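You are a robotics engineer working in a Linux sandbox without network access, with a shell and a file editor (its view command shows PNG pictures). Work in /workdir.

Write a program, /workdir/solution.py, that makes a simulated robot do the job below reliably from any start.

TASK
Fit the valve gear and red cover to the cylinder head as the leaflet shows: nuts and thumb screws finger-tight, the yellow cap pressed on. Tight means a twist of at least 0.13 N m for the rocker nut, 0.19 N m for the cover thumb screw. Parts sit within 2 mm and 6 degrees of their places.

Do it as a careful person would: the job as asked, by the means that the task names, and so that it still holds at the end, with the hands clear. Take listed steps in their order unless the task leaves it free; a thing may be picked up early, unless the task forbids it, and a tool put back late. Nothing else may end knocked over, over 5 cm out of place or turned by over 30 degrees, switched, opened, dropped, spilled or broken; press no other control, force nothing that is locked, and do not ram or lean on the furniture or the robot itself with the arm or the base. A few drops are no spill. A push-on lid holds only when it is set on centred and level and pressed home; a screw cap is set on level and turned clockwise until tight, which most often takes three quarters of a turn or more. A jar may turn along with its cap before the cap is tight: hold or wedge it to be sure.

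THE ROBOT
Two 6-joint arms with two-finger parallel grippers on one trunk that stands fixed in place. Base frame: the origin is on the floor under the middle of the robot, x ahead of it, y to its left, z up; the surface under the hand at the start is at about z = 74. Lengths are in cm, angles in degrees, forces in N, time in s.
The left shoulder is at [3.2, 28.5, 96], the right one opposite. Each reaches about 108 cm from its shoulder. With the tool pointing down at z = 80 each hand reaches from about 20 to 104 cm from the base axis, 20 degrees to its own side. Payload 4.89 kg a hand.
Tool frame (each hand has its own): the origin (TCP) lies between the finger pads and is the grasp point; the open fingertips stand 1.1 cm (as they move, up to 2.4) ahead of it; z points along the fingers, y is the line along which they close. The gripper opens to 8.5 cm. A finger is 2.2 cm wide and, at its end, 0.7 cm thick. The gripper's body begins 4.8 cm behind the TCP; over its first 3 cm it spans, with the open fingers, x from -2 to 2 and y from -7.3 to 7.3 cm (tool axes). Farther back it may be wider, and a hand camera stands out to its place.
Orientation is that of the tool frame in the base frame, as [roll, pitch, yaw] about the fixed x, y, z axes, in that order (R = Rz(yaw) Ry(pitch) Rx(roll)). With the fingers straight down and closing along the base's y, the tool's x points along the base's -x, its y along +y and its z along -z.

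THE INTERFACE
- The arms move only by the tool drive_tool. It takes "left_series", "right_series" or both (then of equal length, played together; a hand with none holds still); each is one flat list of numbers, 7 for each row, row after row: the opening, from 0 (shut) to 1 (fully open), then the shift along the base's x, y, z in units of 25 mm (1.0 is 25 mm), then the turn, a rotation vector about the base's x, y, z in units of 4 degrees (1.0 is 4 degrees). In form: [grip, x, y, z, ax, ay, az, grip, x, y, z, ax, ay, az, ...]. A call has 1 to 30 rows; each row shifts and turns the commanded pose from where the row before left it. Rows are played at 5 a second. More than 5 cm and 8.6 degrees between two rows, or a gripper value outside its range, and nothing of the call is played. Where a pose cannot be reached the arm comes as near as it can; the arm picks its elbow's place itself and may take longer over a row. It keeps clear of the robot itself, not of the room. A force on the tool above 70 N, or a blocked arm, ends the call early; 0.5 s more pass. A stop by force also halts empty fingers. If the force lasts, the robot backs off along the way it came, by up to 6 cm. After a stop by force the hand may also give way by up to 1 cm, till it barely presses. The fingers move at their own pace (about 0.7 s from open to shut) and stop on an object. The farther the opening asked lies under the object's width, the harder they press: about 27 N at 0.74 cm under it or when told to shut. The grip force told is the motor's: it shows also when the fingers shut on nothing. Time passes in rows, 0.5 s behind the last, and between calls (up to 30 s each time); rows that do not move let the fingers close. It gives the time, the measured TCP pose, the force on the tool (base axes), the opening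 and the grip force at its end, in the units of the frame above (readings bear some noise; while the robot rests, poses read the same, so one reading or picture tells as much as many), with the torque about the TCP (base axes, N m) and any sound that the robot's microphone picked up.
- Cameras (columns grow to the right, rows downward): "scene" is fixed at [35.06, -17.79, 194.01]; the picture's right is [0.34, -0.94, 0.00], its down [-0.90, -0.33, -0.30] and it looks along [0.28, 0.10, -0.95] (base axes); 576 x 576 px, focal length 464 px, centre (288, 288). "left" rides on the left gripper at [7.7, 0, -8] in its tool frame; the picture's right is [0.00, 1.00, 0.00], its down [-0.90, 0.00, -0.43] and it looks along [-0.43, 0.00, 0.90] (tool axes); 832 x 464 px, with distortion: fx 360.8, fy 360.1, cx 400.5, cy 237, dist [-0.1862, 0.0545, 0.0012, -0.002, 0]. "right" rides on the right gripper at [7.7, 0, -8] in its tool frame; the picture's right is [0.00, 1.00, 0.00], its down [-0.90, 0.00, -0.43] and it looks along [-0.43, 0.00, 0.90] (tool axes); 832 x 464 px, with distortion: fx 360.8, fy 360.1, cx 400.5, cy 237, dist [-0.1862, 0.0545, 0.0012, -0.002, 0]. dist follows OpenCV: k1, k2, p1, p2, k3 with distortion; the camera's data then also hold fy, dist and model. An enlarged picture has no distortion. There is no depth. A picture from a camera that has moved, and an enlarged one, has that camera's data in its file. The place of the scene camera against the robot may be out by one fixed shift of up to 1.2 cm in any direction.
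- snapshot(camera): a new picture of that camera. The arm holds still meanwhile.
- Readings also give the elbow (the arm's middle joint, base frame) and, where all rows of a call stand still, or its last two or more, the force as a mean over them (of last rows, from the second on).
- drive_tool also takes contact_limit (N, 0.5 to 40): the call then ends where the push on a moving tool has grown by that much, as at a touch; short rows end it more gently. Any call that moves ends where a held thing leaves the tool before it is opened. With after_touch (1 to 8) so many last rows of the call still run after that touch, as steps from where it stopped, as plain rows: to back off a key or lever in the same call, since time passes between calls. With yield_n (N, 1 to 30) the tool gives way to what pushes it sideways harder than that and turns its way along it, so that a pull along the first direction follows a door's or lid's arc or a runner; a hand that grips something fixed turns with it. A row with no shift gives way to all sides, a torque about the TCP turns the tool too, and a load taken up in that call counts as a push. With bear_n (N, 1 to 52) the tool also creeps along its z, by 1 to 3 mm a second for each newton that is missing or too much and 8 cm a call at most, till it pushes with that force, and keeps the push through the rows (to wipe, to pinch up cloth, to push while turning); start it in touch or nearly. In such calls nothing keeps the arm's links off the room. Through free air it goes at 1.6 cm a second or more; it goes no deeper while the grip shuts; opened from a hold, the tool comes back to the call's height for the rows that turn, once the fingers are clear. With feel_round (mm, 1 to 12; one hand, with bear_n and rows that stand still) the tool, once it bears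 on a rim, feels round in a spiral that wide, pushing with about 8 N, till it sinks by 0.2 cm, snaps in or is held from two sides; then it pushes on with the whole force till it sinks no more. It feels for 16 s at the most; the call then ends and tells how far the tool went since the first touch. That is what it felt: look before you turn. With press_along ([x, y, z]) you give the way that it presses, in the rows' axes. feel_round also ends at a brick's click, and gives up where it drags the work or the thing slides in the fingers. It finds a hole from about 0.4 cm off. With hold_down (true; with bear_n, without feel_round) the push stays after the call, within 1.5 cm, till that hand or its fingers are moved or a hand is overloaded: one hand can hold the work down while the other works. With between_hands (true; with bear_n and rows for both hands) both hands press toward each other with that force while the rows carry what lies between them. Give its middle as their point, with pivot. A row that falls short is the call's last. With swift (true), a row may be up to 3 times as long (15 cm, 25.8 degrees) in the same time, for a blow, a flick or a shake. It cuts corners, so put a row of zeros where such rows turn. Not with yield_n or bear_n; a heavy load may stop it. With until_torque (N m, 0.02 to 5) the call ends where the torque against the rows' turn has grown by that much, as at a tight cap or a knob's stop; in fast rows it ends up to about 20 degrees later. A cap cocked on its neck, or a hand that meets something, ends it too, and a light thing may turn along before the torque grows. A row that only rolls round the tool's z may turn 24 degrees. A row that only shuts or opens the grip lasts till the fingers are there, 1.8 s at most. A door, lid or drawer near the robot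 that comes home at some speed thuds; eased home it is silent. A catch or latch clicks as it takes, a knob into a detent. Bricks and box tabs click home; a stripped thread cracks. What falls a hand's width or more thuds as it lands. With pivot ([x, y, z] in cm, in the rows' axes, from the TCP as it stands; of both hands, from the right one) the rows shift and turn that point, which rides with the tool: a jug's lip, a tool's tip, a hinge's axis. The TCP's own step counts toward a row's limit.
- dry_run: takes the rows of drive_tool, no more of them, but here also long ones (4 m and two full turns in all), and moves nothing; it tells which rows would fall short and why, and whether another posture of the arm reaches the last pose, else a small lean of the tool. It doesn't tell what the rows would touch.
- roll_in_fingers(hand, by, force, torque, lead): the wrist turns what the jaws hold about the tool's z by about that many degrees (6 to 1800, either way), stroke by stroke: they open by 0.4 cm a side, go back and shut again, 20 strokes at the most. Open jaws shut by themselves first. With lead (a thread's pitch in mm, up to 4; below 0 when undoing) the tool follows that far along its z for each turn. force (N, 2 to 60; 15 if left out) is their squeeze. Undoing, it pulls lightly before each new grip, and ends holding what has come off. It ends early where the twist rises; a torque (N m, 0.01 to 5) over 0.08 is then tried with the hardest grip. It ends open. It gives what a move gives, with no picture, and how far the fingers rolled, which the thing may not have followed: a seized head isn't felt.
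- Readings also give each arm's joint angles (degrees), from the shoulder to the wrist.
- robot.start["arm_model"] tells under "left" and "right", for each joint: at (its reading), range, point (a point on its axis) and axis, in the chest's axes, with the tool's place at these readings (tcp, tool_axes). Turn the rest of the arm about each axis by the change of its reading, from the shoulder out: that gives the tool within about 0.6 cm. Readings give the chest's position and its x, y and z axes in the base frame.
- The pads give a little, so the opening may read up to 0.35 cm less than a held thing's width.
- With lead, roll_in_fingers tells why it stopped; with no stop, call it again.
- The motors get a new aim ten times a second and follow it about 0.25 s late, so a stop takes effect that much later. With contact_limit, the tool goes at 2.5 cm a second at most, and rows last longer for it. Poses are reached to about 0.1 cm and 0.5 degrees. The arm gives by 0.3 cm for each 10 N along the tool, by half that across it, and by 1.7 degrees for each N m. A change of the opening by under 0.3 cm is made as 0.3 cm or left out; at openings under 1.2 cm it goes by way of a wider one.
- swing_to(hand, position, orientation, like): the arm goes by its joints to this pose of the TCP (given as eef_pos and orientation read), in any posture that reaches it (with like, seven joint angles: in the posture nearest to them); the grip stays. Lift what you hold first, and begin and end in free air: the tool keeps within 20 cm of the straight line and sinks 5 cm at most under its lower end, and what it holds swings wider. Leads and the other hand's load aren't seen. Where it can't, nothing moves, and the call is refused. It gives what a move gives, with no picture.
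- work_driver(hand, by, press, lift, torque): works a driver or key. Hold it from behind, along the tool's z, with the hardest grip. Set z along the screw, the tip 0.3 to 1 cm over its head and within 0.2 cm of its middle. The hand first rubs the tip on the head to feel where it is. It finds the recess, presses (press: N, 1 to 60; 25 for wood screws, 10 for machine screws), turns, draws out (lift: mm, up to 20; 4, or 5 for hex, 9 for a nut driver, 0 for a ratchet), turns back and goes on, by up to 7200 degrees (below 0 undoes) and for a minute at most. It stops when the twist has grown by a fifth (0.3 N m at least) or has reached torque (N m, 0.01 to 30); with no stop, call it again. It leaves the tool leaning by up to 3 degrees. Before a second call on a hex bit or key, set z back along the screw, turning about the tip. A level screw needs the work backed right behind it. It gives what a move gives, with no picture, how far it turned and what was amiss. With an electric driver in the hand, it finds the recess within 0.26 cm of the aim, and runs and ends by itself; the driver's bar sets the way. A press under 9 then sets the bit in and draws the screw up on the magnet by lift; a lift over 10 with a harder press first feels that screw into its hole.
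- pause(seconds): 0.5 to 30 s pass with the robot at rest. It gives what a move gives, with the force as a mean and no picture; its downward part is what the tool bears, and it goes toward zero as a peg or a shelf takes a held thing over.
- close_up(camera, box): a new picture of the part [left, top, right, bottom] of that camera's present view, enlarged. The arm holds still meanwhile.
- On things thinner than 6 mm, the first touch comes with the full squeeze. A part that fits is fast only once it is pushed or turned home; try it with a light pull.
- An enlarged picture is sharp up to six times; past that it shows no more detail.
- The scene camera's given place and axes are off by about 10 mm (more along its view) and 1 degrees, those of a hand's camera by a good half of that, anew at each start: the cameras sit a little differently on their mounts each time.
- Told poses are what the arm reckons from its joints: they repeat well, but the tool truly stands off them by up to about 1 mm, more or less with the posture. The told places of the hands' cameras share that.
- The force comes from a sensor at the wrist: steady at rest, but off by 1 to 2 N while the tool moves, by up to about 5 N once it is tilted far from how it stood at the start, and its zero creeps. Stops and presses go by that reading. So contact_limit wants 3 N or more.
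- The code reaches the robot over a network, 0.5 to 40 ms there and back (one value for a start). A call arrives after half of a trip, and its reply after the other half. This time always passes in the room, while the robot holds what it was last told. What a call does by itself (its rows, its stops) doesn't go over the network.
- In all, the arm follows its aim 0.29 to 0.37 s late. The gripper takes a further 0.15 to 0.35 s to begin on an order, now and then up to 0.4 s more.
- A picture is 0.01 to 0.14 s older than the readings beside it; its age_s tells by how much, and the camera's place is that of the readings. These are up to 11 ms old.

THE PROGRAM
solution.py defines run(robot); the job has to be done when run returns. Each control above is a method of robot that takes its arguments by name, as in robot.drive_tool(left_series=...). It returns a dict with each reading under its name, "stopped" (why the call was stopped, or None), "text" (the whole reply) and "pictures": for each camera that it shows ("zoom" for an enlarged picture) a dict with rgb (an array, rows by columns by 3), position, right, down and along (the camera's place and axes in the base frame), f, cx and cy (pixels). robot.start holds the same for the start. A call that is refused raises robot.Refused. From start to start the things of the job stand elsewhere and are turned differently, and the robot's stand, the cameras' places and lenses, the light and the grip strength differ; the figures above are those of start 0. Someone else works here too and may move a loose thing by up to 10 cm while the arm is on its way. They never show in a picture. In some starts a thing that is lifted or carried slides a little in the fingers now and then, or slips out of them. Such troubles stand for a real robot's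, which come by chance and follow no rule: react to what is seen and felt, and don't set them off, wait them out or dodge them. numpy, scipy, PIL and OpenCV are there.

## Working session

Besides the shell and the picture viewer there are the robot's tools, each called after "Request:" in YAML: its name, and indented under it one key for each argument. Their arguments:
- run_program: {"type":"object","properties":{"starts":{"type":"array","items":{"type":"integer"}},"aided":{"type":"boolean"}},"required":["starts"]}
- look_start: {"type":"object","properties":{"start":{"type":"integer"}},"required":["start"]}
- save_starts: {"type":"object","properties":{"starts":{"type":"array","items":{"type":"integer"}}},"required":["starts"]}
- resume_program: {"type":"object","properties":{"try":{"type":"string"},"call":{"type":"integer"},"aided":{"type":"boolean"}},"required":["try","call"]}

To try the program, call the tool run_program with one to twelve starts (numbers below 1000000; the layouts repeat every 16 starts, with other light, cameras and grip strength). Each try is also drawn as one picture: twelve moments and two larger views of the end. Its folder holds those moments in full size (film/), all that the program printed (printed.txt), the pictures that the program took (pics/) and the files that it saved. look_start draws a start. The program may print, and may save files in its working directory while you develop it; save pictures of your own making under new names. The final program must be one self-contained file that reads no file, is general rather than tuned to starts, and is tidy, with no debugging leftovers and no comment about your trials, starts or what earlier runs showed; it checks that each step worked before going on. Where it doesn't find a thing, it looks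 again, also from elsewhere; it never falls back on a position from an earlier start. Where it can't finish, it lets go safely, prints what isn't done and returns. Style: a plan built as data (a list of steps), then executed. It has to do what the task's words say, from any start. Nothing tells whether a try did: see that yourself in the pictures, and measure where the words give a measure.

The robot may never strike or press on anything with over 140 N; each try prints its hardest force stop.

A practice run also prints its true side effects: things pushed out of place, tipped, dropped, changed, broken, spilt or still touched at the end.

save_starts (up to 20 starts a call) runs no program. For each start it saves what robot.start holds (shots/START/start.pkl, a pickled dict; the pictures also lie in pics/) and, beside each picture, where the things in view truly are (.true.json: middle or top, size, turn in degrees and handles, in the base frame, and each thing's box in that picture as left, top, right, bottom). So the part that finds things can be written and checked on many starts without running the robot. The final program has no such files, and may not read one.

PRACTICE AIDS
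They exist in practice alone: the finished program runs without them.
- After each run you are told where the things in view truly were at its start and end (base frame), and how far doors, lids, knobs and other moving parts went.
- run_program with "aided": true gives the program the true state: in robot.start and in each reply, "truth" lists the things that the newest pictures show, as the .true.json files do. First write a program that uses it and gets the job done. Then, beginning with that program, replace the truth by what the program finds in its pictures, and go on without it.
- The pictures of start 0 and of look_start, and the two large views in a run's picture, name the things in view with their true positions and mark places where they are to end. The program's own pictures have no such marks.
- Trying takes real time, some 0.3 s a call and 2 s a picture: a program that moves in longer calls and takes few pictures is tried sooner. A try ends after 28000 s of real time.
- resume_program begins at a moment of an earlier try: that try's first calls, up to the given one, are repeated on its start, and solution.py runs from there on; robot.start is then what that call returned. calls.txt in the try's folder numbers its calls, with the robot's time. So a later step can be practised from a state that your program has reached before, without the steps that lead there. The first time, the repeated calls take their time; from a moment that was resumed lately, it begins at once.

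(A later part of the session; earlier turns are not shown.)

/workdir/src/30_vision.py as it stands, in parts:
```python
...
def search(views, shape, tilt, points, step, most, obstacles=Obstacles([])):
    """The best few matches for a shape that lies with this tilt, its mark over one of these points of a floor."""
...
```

Request:
run_program:
  starts: [140,141,142,143,144,145,146,147,148,149]

```text
start 140: the program ran to its end; ended at 2199 s after 664 calls; force stops 0; side effects: none; picture: runs/037_start140/film.png
truly, at the start (base frame, cm): pushrod middle [86.8, 38.4, 78.2], turned -86.0 degrees; rocker arm middle [65.9, 25.9, 74.7], turned 60.0 degrees; pivot collar middle [60.7, 18.2, 74.5], turned -91.0 degrees; pushrod middle [87.1, 34.4, 78.2], turned -86.0 degrees; rocker arm middle [85.1, 7.4, 74.7], turned 6.0 degrees; pivot collar middle [51.9, 13.7, 74.5], turned -95.0 degrees; pushrod middle [87.4, 30.4, 78.2], turned -86.0 degrees; rocker arm middle [68.2, 39.3, 74.7], turned -19.0 degrees; pivot collar middle [55.1, -7.1, 74.5], turned -79.0 degrees; pushrod middle [87.7, 26.4, 78.2], turned -86.0 degrees; rocker arm middle [79.7, 17.5, 74.7], turned 16.0 degrees; pivot collar middle [66.0, 19.8, 74.5], turned 82.0 degrees; rocker cover middle [81.5, -32.9, 78.9], turned 89.0 degrees; rocker nut middle [69.5, -39.4, 74.7], turned 153.0 degrees; rocker nut middle [54.6, -39.5, 74.7], turned 80.0 degrees; rocker nut middle [70.7, -32.9, 74.7], turned 178.0 degrees
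truly, at the end (base frame, cm): pushrod middle [69.2, 4.2, 79.0], turned -90.0 degrees; rocker arm middle [72.2, -0.6, 83.0], turned -90.0 degrees; pivot collar middle [71.6, -0.6, 84.3], turned -96.0 degrees; pushrod middle [69.2, -0.6, 79.0], turned -90.0 degrees; rocker arm middle [72.1, -10.3, 83.0], turned -90.0 degrees; pivot collar middle [71.7, 4.2, 84.3], turned -109.0 degrees; pushrod middle [69.2, -5.4, 79.0], turned -106.0 degrees; rocker arm middle [72.2, 4.1, 83.0], turned -91.0 degrees; pivot collar middle [71.6, -10.2, 84.3], turned -64.0 degrees; pushrod middle [69.2, -10.2, 79.0], turned -90.0 degrees; rocker arm middle [72.2, -5.4, 83.0], turned -90.0 degrees; pivot collar middle [71.7, -5.4, 84.3], turned 67.0 degrees; rocker cover middle [72.0, -3.1, 84.7], turned 90.0 degrees; rocker nut middle [71.6, -5.4, 85.5], turned 160.0 degrees; rocker nut middle [71.6, 4.2, 85.5], turned -141.0 degrees; rocker nut middle [71.6, -10.2, 85.5], turned -142.0 degrees
All parts are fitted.

start 141: the program ran to its end; ended at 2390 s after 726 calls; force stops 0; side effects: none; picture: runs/037_start141/film.png
truly, at the start (base frame, cm): pushrod middle [78.0, 31.0, 78.2], turned -90.0 degrees; rocker arm middle [64.9, 30.4, 74.7], turned 112.0 degrees; pivot collar middle [53.9, 20.9, 74.5], turned -173.0 degrees; pushrod middle [78.0, 27.0, 78.2], turned -90.0 degrees; rocker arm middle [53.0, 1.3, 74.7], turned -175.0 degrees; pivot collar middle [65.0, 24.6, 74.5], turned -57.0 degrees; pushrod middle [78.0, 23.0, 78.2], turned -90.0 degrees; rocker arm middle [88.3, 21.2, 74.7], turned -132.0 degrees; pivot collar middle [47.1, 7.8, 74.5], turned 149.0 degrees; pushrod middle [78.0, 19.0, 78.2], turned -90.0 degrees; rocker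 arm middle [59.4, 14.2, 74.7], turned 99.0 degrees; pivot collar middle [54.5, -11.5, 74.5], turned 151.0 degrees; rocker cover middle [78.7, -47.7, 78.9], turned -165.0 degrees; rocker nut middle [88.4, -30.5, 74.7], turned 52.0 degrees; rocker nut middle [56.4, -20.1, 74.7], turned -110.0 degrees; rocker nut middle [55.5, -41.9, 74.7], turned -140.0 degrees
truly, at the end (base frame, cm): pushrod middle [64.2, -0.9, 79.0], turned -90.0 degrees; rocker arm middle [67.2, -0.8, 83.0], turned -90.0 degrees; pivot collar middle [66.6, -5.6, 84.3], turned 173.0 degrees; pushrod middle [64.2, -5.7, 79.0], turned -90.0 degrees; rocker arm middle [67.2, -15.2, 83.0], turned -90.0 degrees; pivot collar middle [66.6, -0.8, 84.3], turned -88.0 degrees; pushrod middle [64.2, -10.5, 79.0], turned -90.0 degrees; rocker arm middle [67.2, -5.6, 83.0], turned -91.0 degrees; pivot collar middle [66.6, -10.4, 84.3], turned 141.0 degrees; pushrod middle [64.2, -15.3, 79.0], turned -90.0 degrees; rocker arm middle [67.2, -10.5, 83.0], turned -89.0 degrees; pivot collar middle [66.5, -15.2, 84.3], turned 136.0 degrees; rocker cover middle [67.0, -8.1, 84.7], turned -90.0 degrees; rocker nut middle [66.6, -5.6, 85.5], turned -21.0 degrees; rocker nut middle [66.6, -15.2, 85.5], turned -143.0 degrees; rocker nut middle [66.6, -0.8, 85.5], turned -141.0 degrees
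Trying again: a collar is not where it was.
All parts are fitted.

start 142: the program ran to its end; ended at 2355 s after 727 calls; force stops 0; side effects: none; picture: runs/037_start142/film.png
truly, at the start (base frame, cm): pushrod middle [73.0, 36.0, 78.2], turned -90.0 degrees; rocker arm middle [89.8, 38.7, 74.7], turned -5.0 degrees; pivot collar middle [73.3, 5.3, 74.5], turned 16.0 degrees; pushrod middle [73.0, 32.0, 78.2], turned -90.0 degrees; rocker arm middle [52.6, 18.0, 74.7], turned 74.0 degrees; pivot collar middle [50.5, 28.9, 74.5], turned 63.0 degrees; pushrod middle [73.0, 28.0, 78.2], turned -90.0 degrees; rocker arm middle [49.4, 0.9, 74.7], turned 126.0 degrees; pivot collar middle [64.1, 35.7, 74.5], turned -138.0 degrees; pushrod middle [73.0, 24.0, 78.2], turned -90.0 degrees; rocker arm middle [85.6, 29.2, 74.7], turned 37.0 degrees; pivot collar middle [44.9, -8.4, 74.5], turned -117.0 degrees; rocker cover middle [69.2, -39.7, 78.9], turned 148.0 degrees; rocker nut middle [55.9, -23.8, 74.7], turned 59.0 degrees; rocker nut middle [46.5, -14.9, 74.7], turned 131.0 degrees; rocker nut middle [72.2, -10.4, 74.7], turned -178.0 degrees
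truly, at the end (base frame, cm): pushrod middle [59.2, 4.1, 79.0], turned -90.0 degrees; rocker arm middle [62.1, 4.2, 83.0], turned -89.0 degrees; pivot collar middle [61.6, -5.5, 84.3], turned 16.0 degrees; pushrod middle [59.1, -0.6, 79.0], turned -90.0 degrees; rocker arm middle [62.2, -5.5, 83.0], turned -90.0 degrees; pivot collar middle [61.5, -0.6, 84.3], turned 3.0 degrees; pushrod middle [59.2, -5.5, 79.0], turned -90.0 degrees; rocker arm middle [62.2, -10.3, 83.0], turned -90.0 degrees; pivot collar middle [61.6, 4.2, 84.3], turned -168.0 degrees; pushrod middle [59.2, -10.3, 79.0], turned -90.0 degrees; rocker arm middle [62.2, -0.6, 83.0], turned -90.0 degrees; pivot collar middle [61.6, -10.2, 84.3], turned -118.0 degrees; rocker cover middle [62.0, -3.0, 84.7], turned -90.0 degrees; rocker nut middle [61.6, -0.6, 85.5], turned 101.0 degrees; rocker nut middle [61.6, -5.4, 85.5], turned 100.0 degrees; rocker nut middle [61.6, -10.2, 85.5], turned 41.0 degrees
Trying again: the nut slipped out of the right hand.
All parts are fitted.

start 143: the program ran to its end; ended at 2318 s after 722 calls; force stops 0; side effects: none; picture: runs/037_start143/film.png
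truly, at the start (base frame, cm): pushrod middle [73.0, 26.0, 78.2], turned -90.0 degrees; rocker arm middle [46.7, 1.4, 74.7], turned 8.0 degrees; pivot collar middle [87.6, 26.2, 74.5], turned -19.0 degrees; pushrod middle [73.0, 22.0, 78.2], turned -90.0 degrees; rocker arm middle [43.3, 15.1, 74.7], turned -134.0 degrees; pivot collar middle [56.5, 16.5, 74.5], turned -5.0 degrees; pushrod middle [73.0, 18.0, 78.2], turned -90.0 degrees; rocker arm middle [62.8, 10.2, 74.7], turned 110.0 degrees; pivot collar middle [82.7, 11.9, 74.5], turned -70.0 degrees; pushrod middle [73.0, 14.0, 78.2], turned -90.0 degrees; rocker arm middle [64.0, 17.5, 74.7], turned 98.0 degrees; pivot collar middle [48.6, -23.8, 74.5], turned -26.0 degrees; rocker cover middle [66.2, -40.7, 78.9], turned 175.0 degrees; rocker nut middle [52.6, -20.2, 74.7], turned 80.0 degrees; rocker nut middle [54.1, -28.1, 74.7], turned -143.0 degrees; rocker nut middle [49.7, -30.4, 74.7], turned 168.0 degrees
truly, at the end (base frame, cm): pushrod middle [59.1, -5.8, 79.0], turned -90.0 degrees; rocker arm middle [62.1, -20.2, 83.0], turned -89.0 degrees; pivot collar middle [61.6, -5.8, 84.3], turned -52.0 degrees; pushrod middle [59.2, -10.6, 79.0], turned -89.0 degrees; rocker arm middle [62.1, -5.8, 83.0], turned -92.0 degrees; pivot collar middle [61.6, -10.6, 84.3], turned -29.0 degrees; pushrod middle [59.2, -15.4, 79.0], turned -90.0 degrees; rocker arm middle [62.1, -15.4, 83.0], turned -90.0 degrees; pivot collar middle [61.5, -15.4, 84.3], turned -86.0 degrees; pushrod middle [59.2, -20.2, 79.0], turned -136.0 degrees; rocker arm middle [62.2, -10.7, 83.0], turned -89.0 degrees; pivot collar middle [61.5, -20.2, 84.3], turned -22.0 degrees; rocker cover middle [62.0, -13.0, 84.7], turned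 -90.0 degrees; rocker nut middle [61.6, -20.2, 85.5], turned 100.0 degrees; rocker nut middle [61.6, -15.4, 85.5], turned 160.0 degrees; cover thumb screw middle [62.0, -3.4, 84.6], turned 138.0 degrees
Trying again: a collar is not where it was.
All parts are fitted.

start 144: the program ran to its end; ended at 2341 s after 758 calls; force stops 0; side effects: none; picture: runs/037_start144/film.png
truly, at the start (base frame, cm): pushrod middle [76.8, 33.4, 78.2], turned -93.0 degrees; rocker arm middle [55.7, 18.4, 74.7], turned -96.0 degrees; pivot collar middle [68.5, 24.1, 74.5], turned -125.0 degrees; pushrod middle [76.6, 29.4, 78.2], turned -93.0 degrees; rocker arm middle [48.4, 29.1, 74.7], turned 115.0 degrees; pivot collar middle [50.9, 12.0, 74.5], turned -174.0 degrees; pushrod middle [76.5, 25.4, 78.2], turned -93.0 degrees; rocker arm middle [63.9, 11.0, 74.7], turned 118.0 degrees; pivot collar middle [57.5, 23.6, 74.5], turned 109.0 degrees; pushrod middle [76.3, 21.4, 78.2], turned -93.0 degrees; rocker arm middle [89.3, 30.7, 74.7], turned 53.0 degrees; pivot collar middle [55.5, -11.2, 74.5], turned -17.0 degrees; rocker cover middle [85.2, -47.6, 78.9], turned 143.0 degrees; rocker nut middle [77.0, -14.4, 74.7], turned 40.0 degrees; rocker nut middle [64.8, -45.9, 74.7], turned 138.0 degrees; rocker nut middle [57.6, -21.3, 74.7], turned -15.0 degrees
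truly, at the end (base frame, cm): pushrod middle [64.2, -0.9, 79.0], turned -91.0 degrees; rocker arm middle [67.2, -10.5, 83.0], turned -90.0 degrees; pivot collar middle [66.6, -5.6, 84.3], turned -154.0 degrees; pushrod middle [64.2, -5.6, 79.0], turned -110.0 degrees; rocker arm middle [67.2, -5.6, 83.0], turned -89.0 degrees; pivot collar middle [66.5, -10.4, 84.3], turned 172.0 degrees; pushrod middle [64.2, -10.4, 79.0], turned -90.0 degrees; rocker arm middle [67.2, -15.2, 83.0], turned -90.0 degrees; pivot collar middle [66.6, -0.8, 84.3], turned 81.0 degrees; pushrod middle [64.2, -15.3, 79.0], turned -90.0 degrees; rocker arm middle [67.2, -0.9, 83.0], turned -90.0 degrees; pivot collar middle [66.6, -15.2, 84.3], turned -21.0 degrees; rocker cover middle [67.0, -8.0, 84.7], turned 90.0 degrees; rocker nut middle [66.6, -0.8, 85.5], turned 40.0 degrees; rocker nut middle [66.6, -10.4, 85.5], turned 160.0 degrees; rocker nut middle [66.6, -15.2, 85.5], turned -18.0 degrees
Trying again: the thumb screw slipped out of the left hand.
All parts are fitted.

start 145: the program ran to its end; ended at 2181 s after 689 calls; force stops 0; side effects: none; picture: runs/037_start145/film.png
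truly, at the start (base frame, cm): pushrod middle [73.6, 25.1, 78.2], turned -85.0 degrees; rocker arm middle [46.7, 6.1, 74.7], turned 145.0 degrees; pivot collar middle [53.5, 10.3, 74.5], turned -3.0 degrees; pushrod middle [74.0, 21.1, 78.2], turned -85.0 degrees; rocker arm middle [94.1, 26.1, 74.7], turned 144.0 degrees; pivot collar middle [50.8, -0.6, 74.5], turned 97.0 degrees; pushrod middle [74.3, 17.1, 78.2], turned -85.0 degrees; rocker arm middle [66.0, 13.5, 74.7], turned 148.0 degrees; pivot collar middle [45.7, -10.9, 74.5], turned 158.0 degrees; pushrod middle [74.7, 13.1, 78.2], turned -85.0 degrees; rocker arm middle [55.9, 30.5, 74.7], turned -52.0 degrees; pivot collar middle [48.9, -15.8, 74.5], turned 7.0 degrees; rocker cover middle [63.9, -44.6, 78.9], turned 31.0 degrees; rocker nut middle [51.6, -24.3, 74.7], turned -145.0 degrees; rocker nut middle [42.0, -26.4, 74.7], turned 171.0 degrees; rocker nut middle [47.8, -19.6, 74.7], turned 26.0 degrees
truly, at the end (base frame, cm): pushrod middle [59.2, -0.9, 79.0], turned -75.0 degrees; rocker arm middle [62.1, -15.3, 83.0], turned -90.0 degrees; pivot collar middle [61.6, -0.8, 84.3], turned 28.0 degrees; pushrod middle [59.2, -5.6, 79.0], turned -90.0 degrees; rocker arm middle [62.2, -0.9, 83.0], turned -89.0 degrees; pivot collar middle [61.6, -10.5, 84.3], turned 128.0 degrees; pushrod middle [59.2, -10.4, 79.0], turned -90.0 degrees; rocker arm middle [62.2, -10.5, 83.0], turned -90.0 degrees; pivot collar middle [61.6, -5.7, 84.3], turned 157.0 degrees; pushrod middle [59.1, -15.2, 79.0], turned -90.0 degrees; rocker arm middle [62.1, -5.7, 83.0], turned -90.0 degrees; pivot collar middle [61.5, -15.2, 84.3], turned -38.0 degrees; rocker cover middle [62.0, -8.1, 84.7], turned 90.0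 degrees; rocker nut middle [61.6, -15.2, 85.5], turned -141.0 degrees; rocker nut middle [61.6, -0.8, 85.5], turned 161.0 degrees; rocker nut middle [61.6, -10.4, 85.5], turned 39.0 degrees
Trying again: a rocker is not where it was.
All parts are fitted.

start 146: the program ran to its end; ended at 2337 s after 730 calls; force stops 0; side effects: none; picture: runs/037_start146/film.png
truly, at the start (base frame, cm): pushrod middle [78.0, 41.0, 78.2], turned -90.0 degrees; rocker arm middle [80.5, 11.7, 74.7], turned -167.0 degrees; pivot collar middle [72.0, 41.0, 74.5], turned 80.0 degrees; pushrod middle [78.0, 37.0, 78.2], turned -90.0 degrees; rocker arm middle [89.7, 31.0, 74.7], turned -65.0 degrees; pivot collar middle [53.0, 15.6, 74.5], turned -124.0 degrees; pushrod middle [78.0, 33.0, 78.2], turned -90.0 degrees; rocker arm middle [58.5, 24.2, 74.7], turned -37.0 degrees; pivot collar middle [62.7, 35.2, 74.5], turned 145.0 degrees; pushrod middle [78.0, 29.0, 78.2], turned -90.0 degrees; rocker arm middle [80.1, -4.1, 74.7], turned 29.0 degrees; pivot collar middle [52.6, -8.9, 74.5], turned 53.0 degrees; rocker cover middle [66.0, -35.1, 78.9], turned -170.0 degrees; rocker nut middle [48.3, 14.5, 74.7], turned -34.0 degrees; rocker nut middle [55.7, -4.0, 74.7], turned -41.0 degrees; rocker nut middle [55.6, 0.1, 74.7], turned -178.0 degrees
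truly, at the end (base frame, cm): pushrod middle [64.2, 9.1, 79.0], turned -105.0 degrees; rocker arm middle [67.2, -5.2, 83.0], turned -90.0 degrees; pivot collar middle [66.7, 9.2, 84.3], turned 50.0 degrees; pushrod middle [64.2, 4.4, 79.0], turned -90.0 degrees; rocker arm middle [67.1, 4.4, 83.0], turned -89.0 degrees; pivot collar middle [66.6, -0.4, 84.3], turned -142.0 degrees; pushrod middle [64.2, -0.4, 79.0], turned -90.0 degrees; rocker arm middle [67.1, -0.4, 83.0], turned -90.0 degrees; pivot collar middle [66.6, 4.4, 84.3], turned 115.0 degrees; pushrod middle [64.2, -5.2, 79.0], turned -90.0 degrees; rocker arm middle [67.2, 9.2, 83.0], turned -90.0 degrees; pivot collar middle [66.6, -5.2, 84.3], turned 68.0 degrees; rocker cover middle [67.0, 2.0, 84.7], turned -90.0 degrees; rocker nut middle [66.6, 4.4, 85.5], turned -81.0 degrees; rocker nut middle [66.6, -5.2, 85.5], turned -19.0 degrees; rocker nut middle [66.6, -0.4, 85.5], turned 161.0 degrees
Trying again: a rocker is not where it was.
All parts are fitted.

start 147: the program ran to its end; ended at 2315 s after 686 calls; force stops 0; side effects: none; picture: runs/037_start147/film.png
truly, at the start (base frame, cm): pushrod middle [63.2, 38.1, 78.2], turned -78.0 degrees; rocker arm middle [44.3, 7.7, 74.7], turned 78.0 degrees; pivot collar middle [68.2, 5.8, 74.5], turned -74.0 degrees; pushrod middle [64.0, 34.2, 78.2], turned -78.0 degrees; rocker arm middle [39.6, 16.9, 74.7], turned 103.0 degrees; pivot collar middle [52.1, 34.4, 74.5], turned 105.0 degrees; pushrod middle [64.9, 30.3, 78.2], turned -78.0 degrees; rocker arm middle [76.8, 35.0, 74.7], turned 108.0 degrees; pivot collar middle [46.5, 2.3, 74.5], turned -151.0 degrees; pushrod middle [65.7, 26.4, 78.2],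 turned -78.0 degrees; rocker arm middle [39.0, 0.0, 74.7], turned 75.0 degrees; pivot collar middle [55.4, 24.8, 74.5], turned 29.0 degrees; rocker cover middle [58.8, -31.9, 78.9], turned -3.0 degrees; rocker nut middle [49.1, -21.2, 74.7], turned -89.0 degrees; rocker nut middle [41.5, -9.2, 74.7], turned 158.0 degrees; rocker nut middle [44.6, -16.5, 74.7], turned 51.0 degrees
truly, at the end (base frame, cm): pushrod middle [54.2, 4.1, 79.0], turned -90.0 degrees; rocker arm middle [57.2, -5.4, 83.0], turned -90.0 degrees; pivot collar middle [56.5, -5.4, 84.3], turned -73.0 degrees; pushrod middle [54.2, -0.6, 79.0], turned -90.0 degrees; rocker arm middle [57.2, 4.2, 83.0], turned -90.0 degrees; pivot collar middle [56.6, 4.2, 84.3], turned 83.0 degrees; pushrod middle [54.2, -5.3, 79.0], turned -90.0 degrees; rocker arm middle [57.2, -0.5, 83.0], turned -90.0 degrees; pivot collar middle [56.6, -10.2, 84.3], turned -126.0 degrees; pushrod middle [54.2, -10.2, 79.0], turned -90.0 degrees; rocker arm middle [57.2, -10.2, 83.0], turned -90.0 degrees; pivot collar middle [56.6, -0.7, 84.3], turned -9.0 degrees; rocker cover middle [57.0, -3.0, 84.7], turned 90.0 degrees; rocker nut middle [56.6, -10.2, 85.5], turned -21.0 degrees; rocker nut middle [56.6, -5.4, 85.5], turned 160.0 degrees; rocker nut middle [56.6, -0.6, 85.5], turned 39.0 degrees
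All parts are fitted.

start 148: the program ran to its end; ended at 2115 s after 645 calls; force stops 0; side effects: none; picture: runs/037_start148/film.png
truly, at the start (base frame, cm): pushrod middle [73.0, 46.0, 78.2], turned -90.0 degrees; rocker arm middle [66.7, 29.9, 74.7], turned 177.0 degrees; pivot collar middle [52.2, 30.8, 74.5], turned 111.0 degrees; pushrod middle [73.0, 42.0, 78.2], turned -90.0 degrees; rocker arm middle [49.5, 6.2, 74.7], turned 69.0 degrees; pivot collar middle [74.0, 17.8, 74.5], turned -29.0 degrees; pushrod middle [73.0, 38.0, 78.2], turned -90.0 degrees; rocker arm middle [74.8, 8.5, 74.7], turned -170.0 degrees; pivot collar middle [50.5, 17.0, 74.5], turned 90.0 degrees; pushrod middle [73.0, 34.0, 78.2], turned -90.0 degrees; rocker arm middle [47.4, 43.0, 74.7], turned -151.0 degrees; pivot collar middle [58.3, 26.7, 74.5], turned 124.0 degrees; rocker cover middle [68.9, -26.6, 78.9], turned -100.0 degrees; rocker nut middle [51.4, -35.3, 74.7], turned 77.0 degrees; rocker nut middle [54.4, -19.7, 74.7], turned -140.0 degrees; rocker nut middle [43.3, -16.0, 74.7], turned -160.0 degrees
truly, at the end (base frame, cm): pushrod middle [59.2, 14.2, 79.0], turned -105.0 degrees; rocker arm middle [62.2, 9.4, 83.0], turned -89.0 degrees; pivot collar middle [61.6, 14.2, 84.3], turned 111.0 degrees; pushrod middle [59.1, 9.4, 79.0], turned -89.0 degrees; rocker arm middle [62.2, -0.3, 83.0], turned -90.0 degrees; pivot collar middle [61.6, 4.6, 84.3], turned -29.0 degrees; pushrod middle [59.2, 4.6, 79.0], turned -90.0 degrees; rocker arm middle [62.1, 4.6, 83.0], turned -90.0 degrees; pivot collar middle [61.5, -0.2, 84.3], turned 60.0 degrees; pushrod middle [59.2, -0.2, 79.0], turned -90.0 degrees; rocker arm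 middle [62.2, 14.2, 83.0], turned -90.0 degrees; pivot collar middle [61.6, 9.3, 84.3], turned 94.0 degrees; rocker cover middle [62.0, 7.0, 84.7], turned -90.0 degrees; rocker nut middle [61.6, -0.2, 85.5], turned -140.0 degrees; rocker nut middle [61.6, 4.6, 85.5], turned -140.0 degrees; cover thumb screw middle [62.0, 16.6, 84.6], turned 152.0 degrees
All parts are fitted.

start 149: the program ran to its end; ended at 2395 s after 741 calls; force stops 0; side effects: none; picture: runs/037_start149/film.png
truly, at the start (base frame, cm): pushrod middle [68.0, 31.0, 78.2], turned -90.0 degrees; rocker arm middle [78.8, 28.6, 74.7], turned 146.0 degrees; pivot collar middle [62.0, 34.5, 74.5], turned 51.0 degrees; pushrod middle [68.0, 27.0, 78.2], turned -90.0 degrees; rocker arm middle [40.1, 11.0, 74.7], turned -78.0 degrees; pivot collar middle [48.1, 11.1, 74.5], turned 171.0 degrees; pushrod middle [68.0, 23.0, 78.2], turned -90.0 degrees; rocker arm middle [49.5, 36.4, 74.7], turned 33.0 degrees; pivot collar middle [46.3, -4.3, 74.5], turned 135.0 degrees; pushrod middle [68.0, 19.0, 78.2], turned -90.0 degrees; rocker arm middle [43.8, 26.4, 74.7], turned -12.0 degrees; pivot collar middle [38.6, 35.3, 74.5], turned -138.0 degrees; rocker cover middle [63.2, -46.5, 78.9], turned 4.0 degrees; rocker nut middle [68.3, -4.1, 74.7], turned -23.0 degrees; rocker nut middle [45.3, 5.5, 74.7], turned -11.0 degrees; rocker nut middle [45.7, -22.6, 74.7], turned 18.0 degrees
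truly, at the end (base frame, cm): pushrod middle [54.2, -0.8, 79.0], turned -90.0 degrees; rocker arm middle [57.2, -5.6, 83.0], turned -89.0 degrees; pivot collar middle [56.6, -5.6, 84.3], turned 21.0 degrees; pushrod middle [54.2, -5.6, 79.0], turned -90.0 degrees; pivot collar middle [56.6, -10.4, 84.3], turned 172.0 degrees; pushrod middle [54.2, -10.4, 79.0], turned -90.0 degrees; rocker arm middle [57.2, -0.8, 83.0], turned -90.0 degrees; pivot collar middle [56.6, -15.2, 84.3], turned 136.0 degrees; pushrod middle [54.2, -15.2, 79.0], turned -90.0 degrees; rocker arm middle [57.2, -10.4, 83.0], turned -91.0 degrees; rocker cover middle [57.0, -8.0, 84.7], turned 90.0 degrees; rocker nut middle [56.6, -10.4, 85.5], turned 99.0 degrees; rocker nut middle [56.6, -5.6, 85.5], turned -21.0 degrees; rocker nut middle [56.6, -15.2, 85.5], turned -21.0 degrees; cover thumb screw middle [57.0, 1.6, 84.6], turned 106.0 degrees; cover thumb screw middle [57.0, -17.6, 84.6], turned 138.0 degrees
Trying again: the rocker slipped out of the left hand.
All parts are fitted.
```

```bash
cd /workdir; ls runs/037_start140 runs/037_start140/film; ls runs/037_start140/pics | tail -n 6; tail -n 12 runs/037_start140/calls.txt | cut -c1-260; cmp solution.py <(cat src/[0-9]*.py) && echo same
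```

```text
runs/037_start140:
calls.txt
film
film.png
pics
printed.txt
solution.py

runs/037_start140/film:
00_0s.png
01_51s.png
02_94s.png
03_155s.png
04_275s.png
05_389s.png
06_603s.png
07_844s.png
08_1106s.png
09_1471s.png
10_1780s.png
11_2199s.png
713_zoom.json
713_zoom.png
714_zoom.json
714_zoom.png
725_zoom.json
725_zoom.png
653 2173.9 s drive_tool
654 2175.3 s drive_tool
655 2177.2 s drive_tool
656 2178.7 s drive_tool
657 2182.9 s drive_tool
658 2186.6 s drive_tool
659 2188.9 s drive_tool
660 2190.7 s drive_tool
661 2192.6 s drive_tool
662 2192.6 s close_up
663 2194.6 s drive_tool
664 2198.5 s drive_tool
same
```

View /workdir/runs/037_start140/film.png

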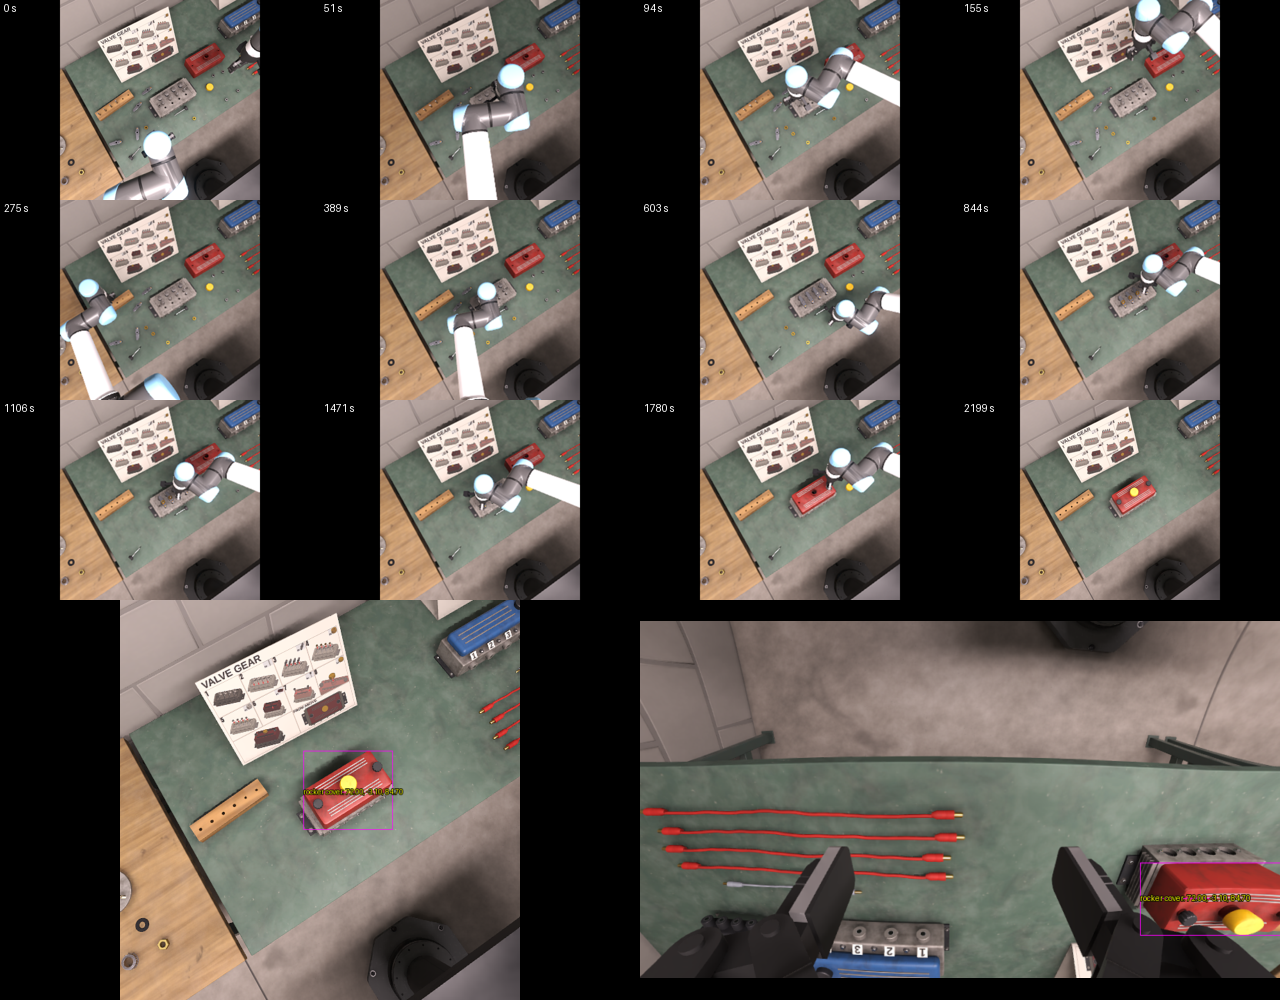

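```bash
cd /workdir; python - <<'E'
import cv2,glob,numpy as np,re
A=[];B=[]
for s in range(140,150):
    d=f'runs/037_start{s}'
    im=cv2.imread(glob.glob(d+'/film/11_*.png')[0]); h,w=im.shape[:2]
    c=im[int(.12*h):int(.8*h),int(.08*w):int(.95*w)]; c=cv2.resize(c,(480,376),interpolation=cv2.INTER_CUBIC)
    cv2.putText(c,str(s),(6,24),0,.8,(0,255,255),2); A.append(c)
    z=sorted(glob.glob(d+'/pics/*_zoom.png'),key=lambda p:int(re.search(r'/(\d+)_zoom',p)[1]))
    c=cv2.resize(cv2.imread(z[-1]),(480,268),interpolation=cv2.INTER_AREA); cv2.putText(c,str(s),(6,24),0,.8,(0,255,255),2); B.append(c)
    L=[l.split() for l in open(d+'/calls.txt') if l[0].isdigit()]
    print(s,im.shape,[round(float(b[1])-float(a[1])) for a,b in zip(L,L[1:]) if 'roll' in b[3]])
def sheet(I,n): I=I+[np.zeros_like(I[0])]*(-len(I)%n); return np.vstack([np.hstack(I[k:k+n]) for k in range(0,len(I),n)])
cv2.imwrite('view/ends.png',sheet(A,4)); cv2.imwrite('view/caps.png',sheet(B,4))
E
```

```text
140 (400, 640, 3) [66, 64, 34, 66, 63, 35, 66, 63, 34, 65, 63, 35, 67, 66, 36, 67, 67, 37]
141 (400, 640, 3) [65, 62, 34, 64, 62, 35, 64, 63, 34, 66, 62, 34, 67, 64, 36, 67, 64, 37]
142 (400, 640, 3) [63, 63, 34, 65, 61, 33, 63, 62, 34, 64, 63, 34, 67, 63, 36, 67, 65, 34]
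143 (400, 640, 3) [64, 61, 33, 64, 62, 33, 64, 62, 34, 63, 61, 33, 64, 64, 35, 65, 64, 35]
144 (400, 640, 3) [65, 63, 33, 65, 62, 34, 64, 62, 34, 63, 61, 34, 65, 64, 35, 65, 63, 35]
145 (400, 640, 3) [62, 61, 33, 62, 61, 33, 63, 60, 33, 63, 60, 33, 65, 62, 35, 64, 62, 35]
146 (400, 640, 3) [63, 61, 34, 63, 62, 34, 63, 61, 35, 63, 63, 34, 65, 65, 35, 65, 63, 36]
147 (400, 640, 3) [66, 62, 34, 64, 62, 34, 64, 62, 35, 64, 62, 35, 67, 66, 37, 69, 66, 36]
148 (400, 640, 3) [62, 60, 33, 62, 60, 33, 62, 61, 33, 62, 61, 33, 64, 66, 35, 65, 64, 35]
149 (400, 640, 3) [64, 60, 34, 63, 60, 33, 62, 61, 33, 63, 61, 33, 65, 64, 35, 64, 62, 35]
```

View /workdir/view/ends.png

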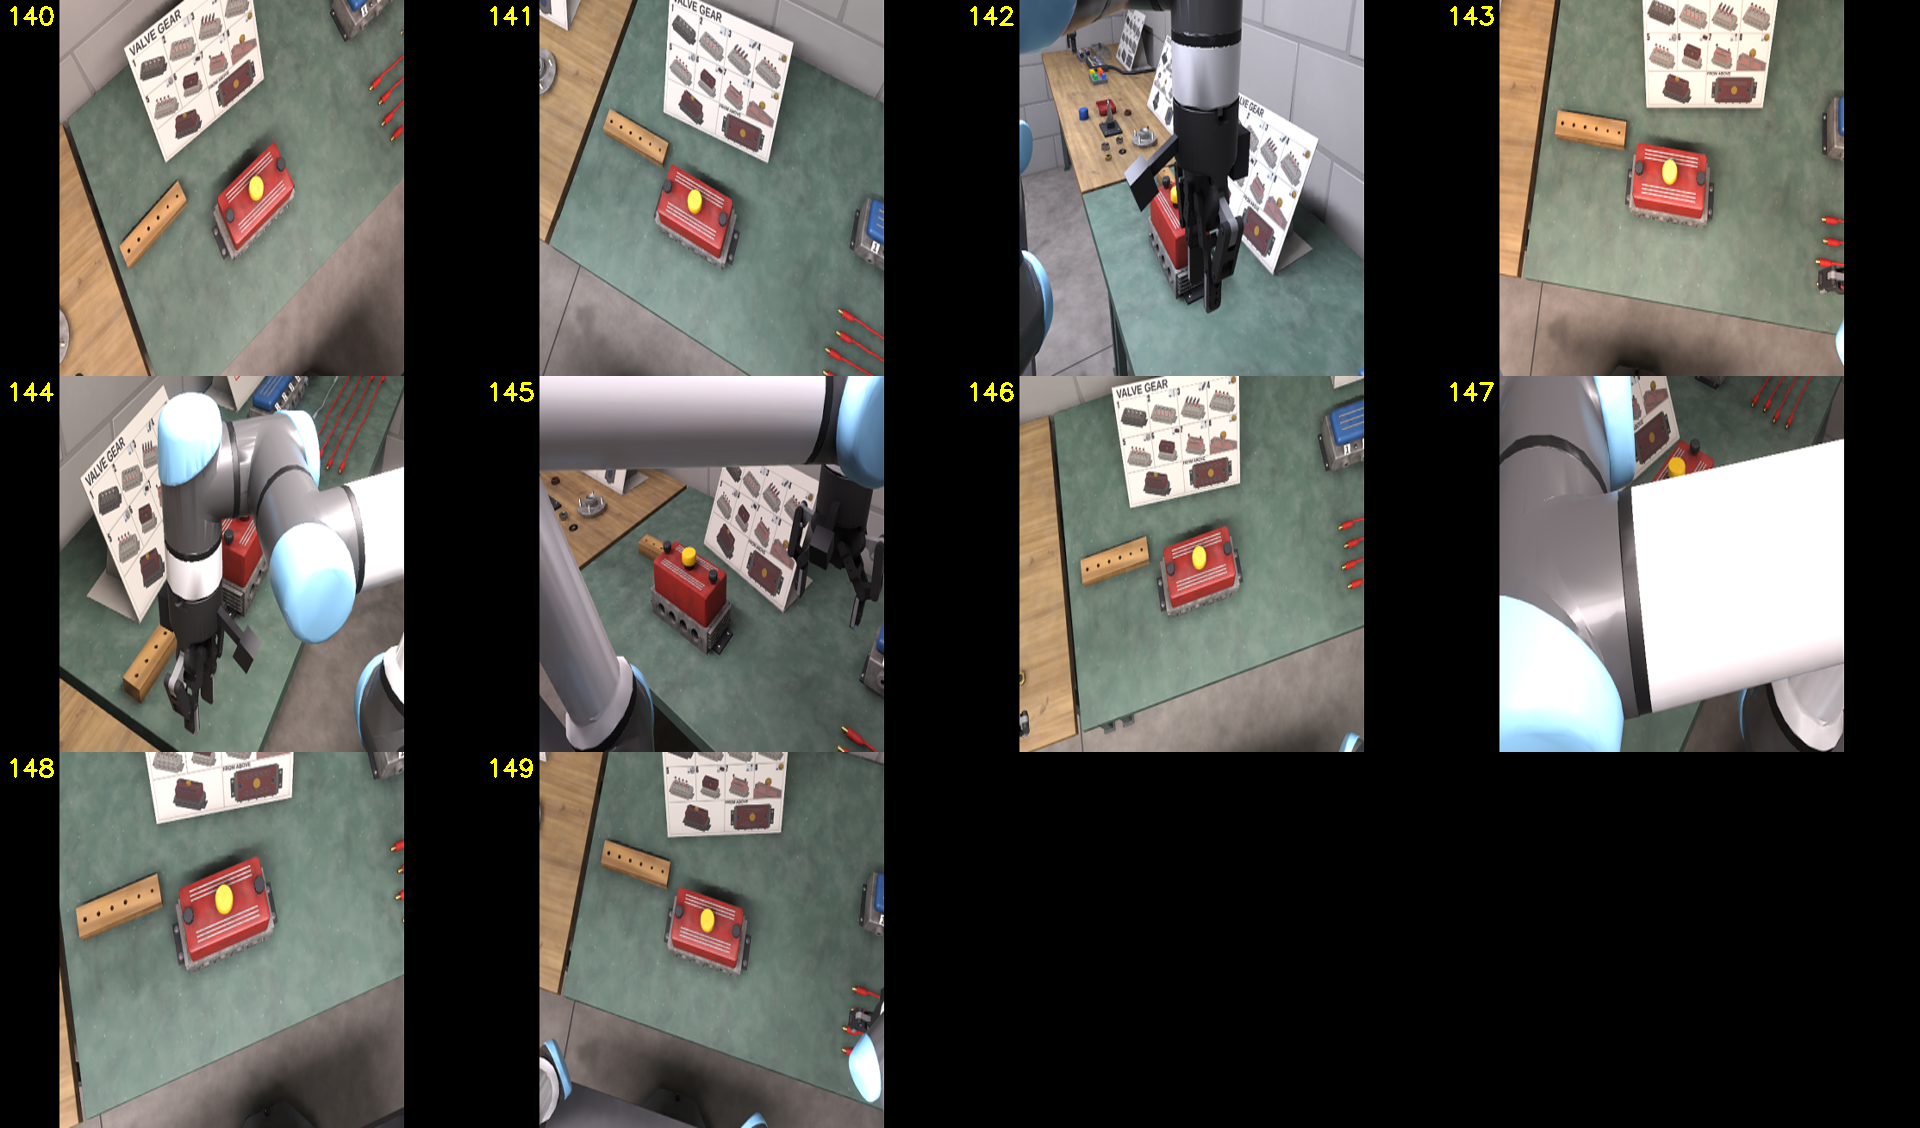

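View /workdir/view/caps.png

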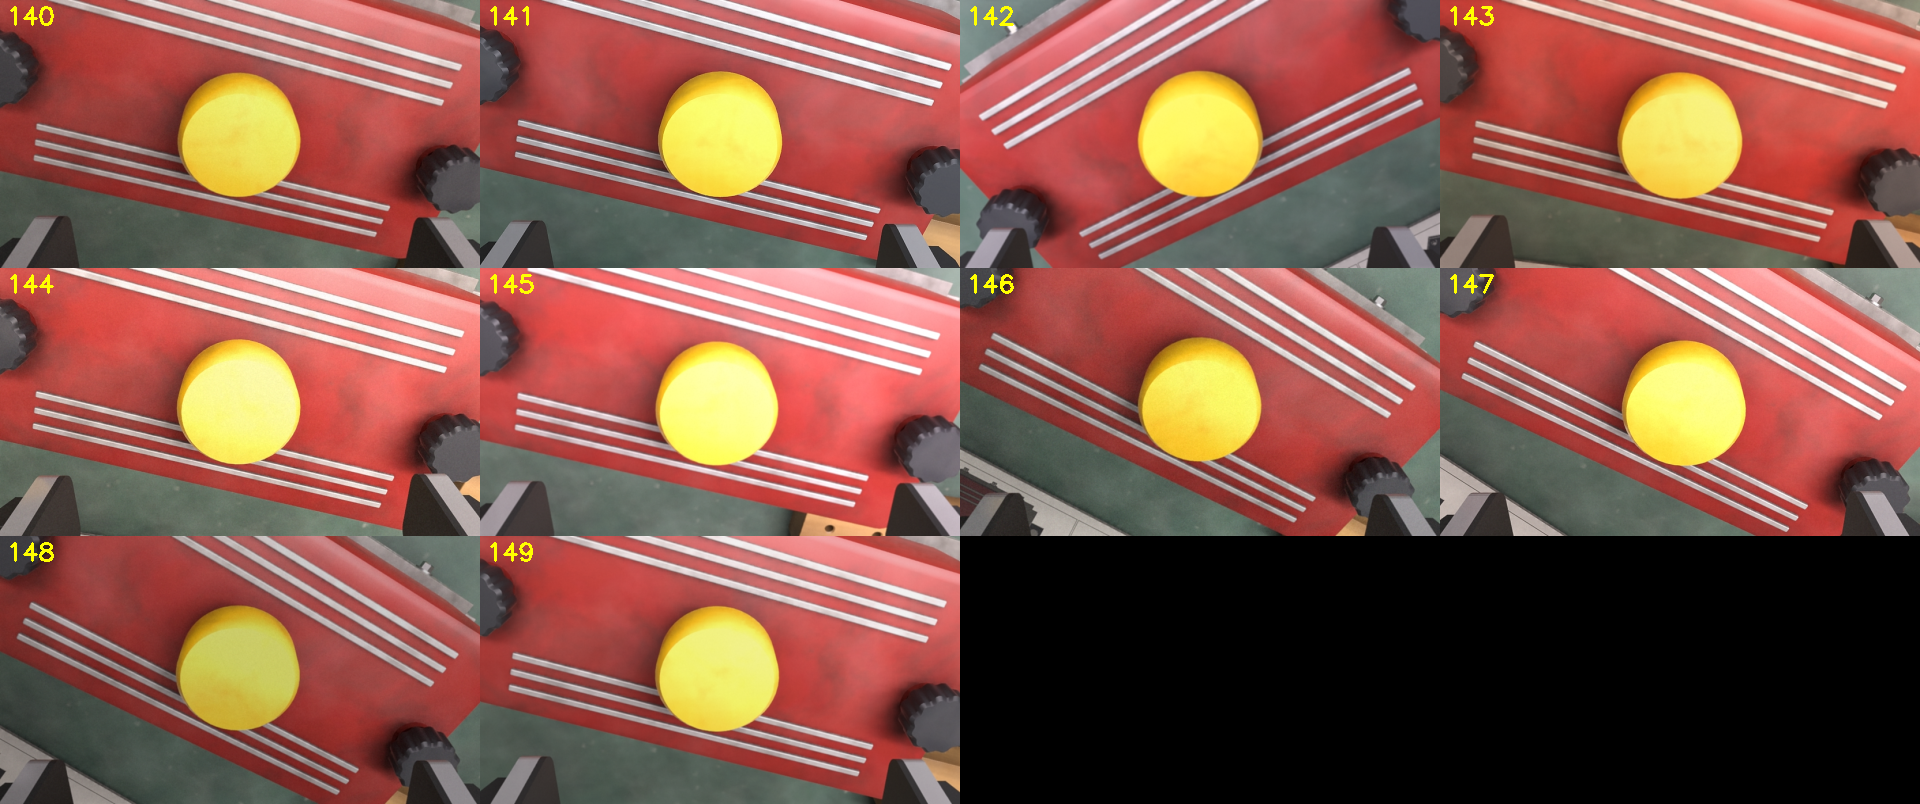

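```bash
cd /workdir; cmp solution.py runs/037_start149/solution.py && echo "identical to the tried file"; wc -l solution.py; grep -n -i -E "truth|pickle|open\(|imwrite|imread|np\.(save|load)|debug|trial|start [0-9]|sleep|print\(" solution.py; grep -h -i "reached\|tight" runs/034_start120/trace.txt 2>/dev/null | grep roll_ | cut -c1-330 | head -n 3; grep -h "roll_" runs/034_start120/trace.txt | sed -n '3p;15p' | cut -c1-420
```

```text
identical to the tried file
1894 solution.py
1837:                print(f"Trying again: {error}.")
1891:        print("All parts are fitted.")
1893:        print(f"Stopped: {trouble}. Not fitted: {', '.join(step.shape.name for step in steps if step.do is Fitter.fit)}.")
430 roll_ r 1 [0. 0. 0.] {'by': 1800, 'torque': 0.2, 'lead': 1.25} -> [66.59, -10.21, 87.63] [179.6, 0.5, -169.1] F [-0.9, 0.3, 0.0] M [-0.04, -0.15, 0.04] w 2.65 the twist at the wrist rose to the torque asked for fingers rolled: 202.0 strokes: 4 t 983.7
586 roll_ r 1 [0. 0. 0.] {'by': 1800, 'torque': 0.28, 'lead': 1.0} -> [66.98, -12.61, 90.25] [-180.0, -0.2, -131.6] F [-1.5, 0.4, -1.0] M [-0.06, -0.24, 0.08] w 3.92 the twist at the wrist rose to the torque asked for fingers rolled: 228.0 strokes: 4 t 1921.2
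```

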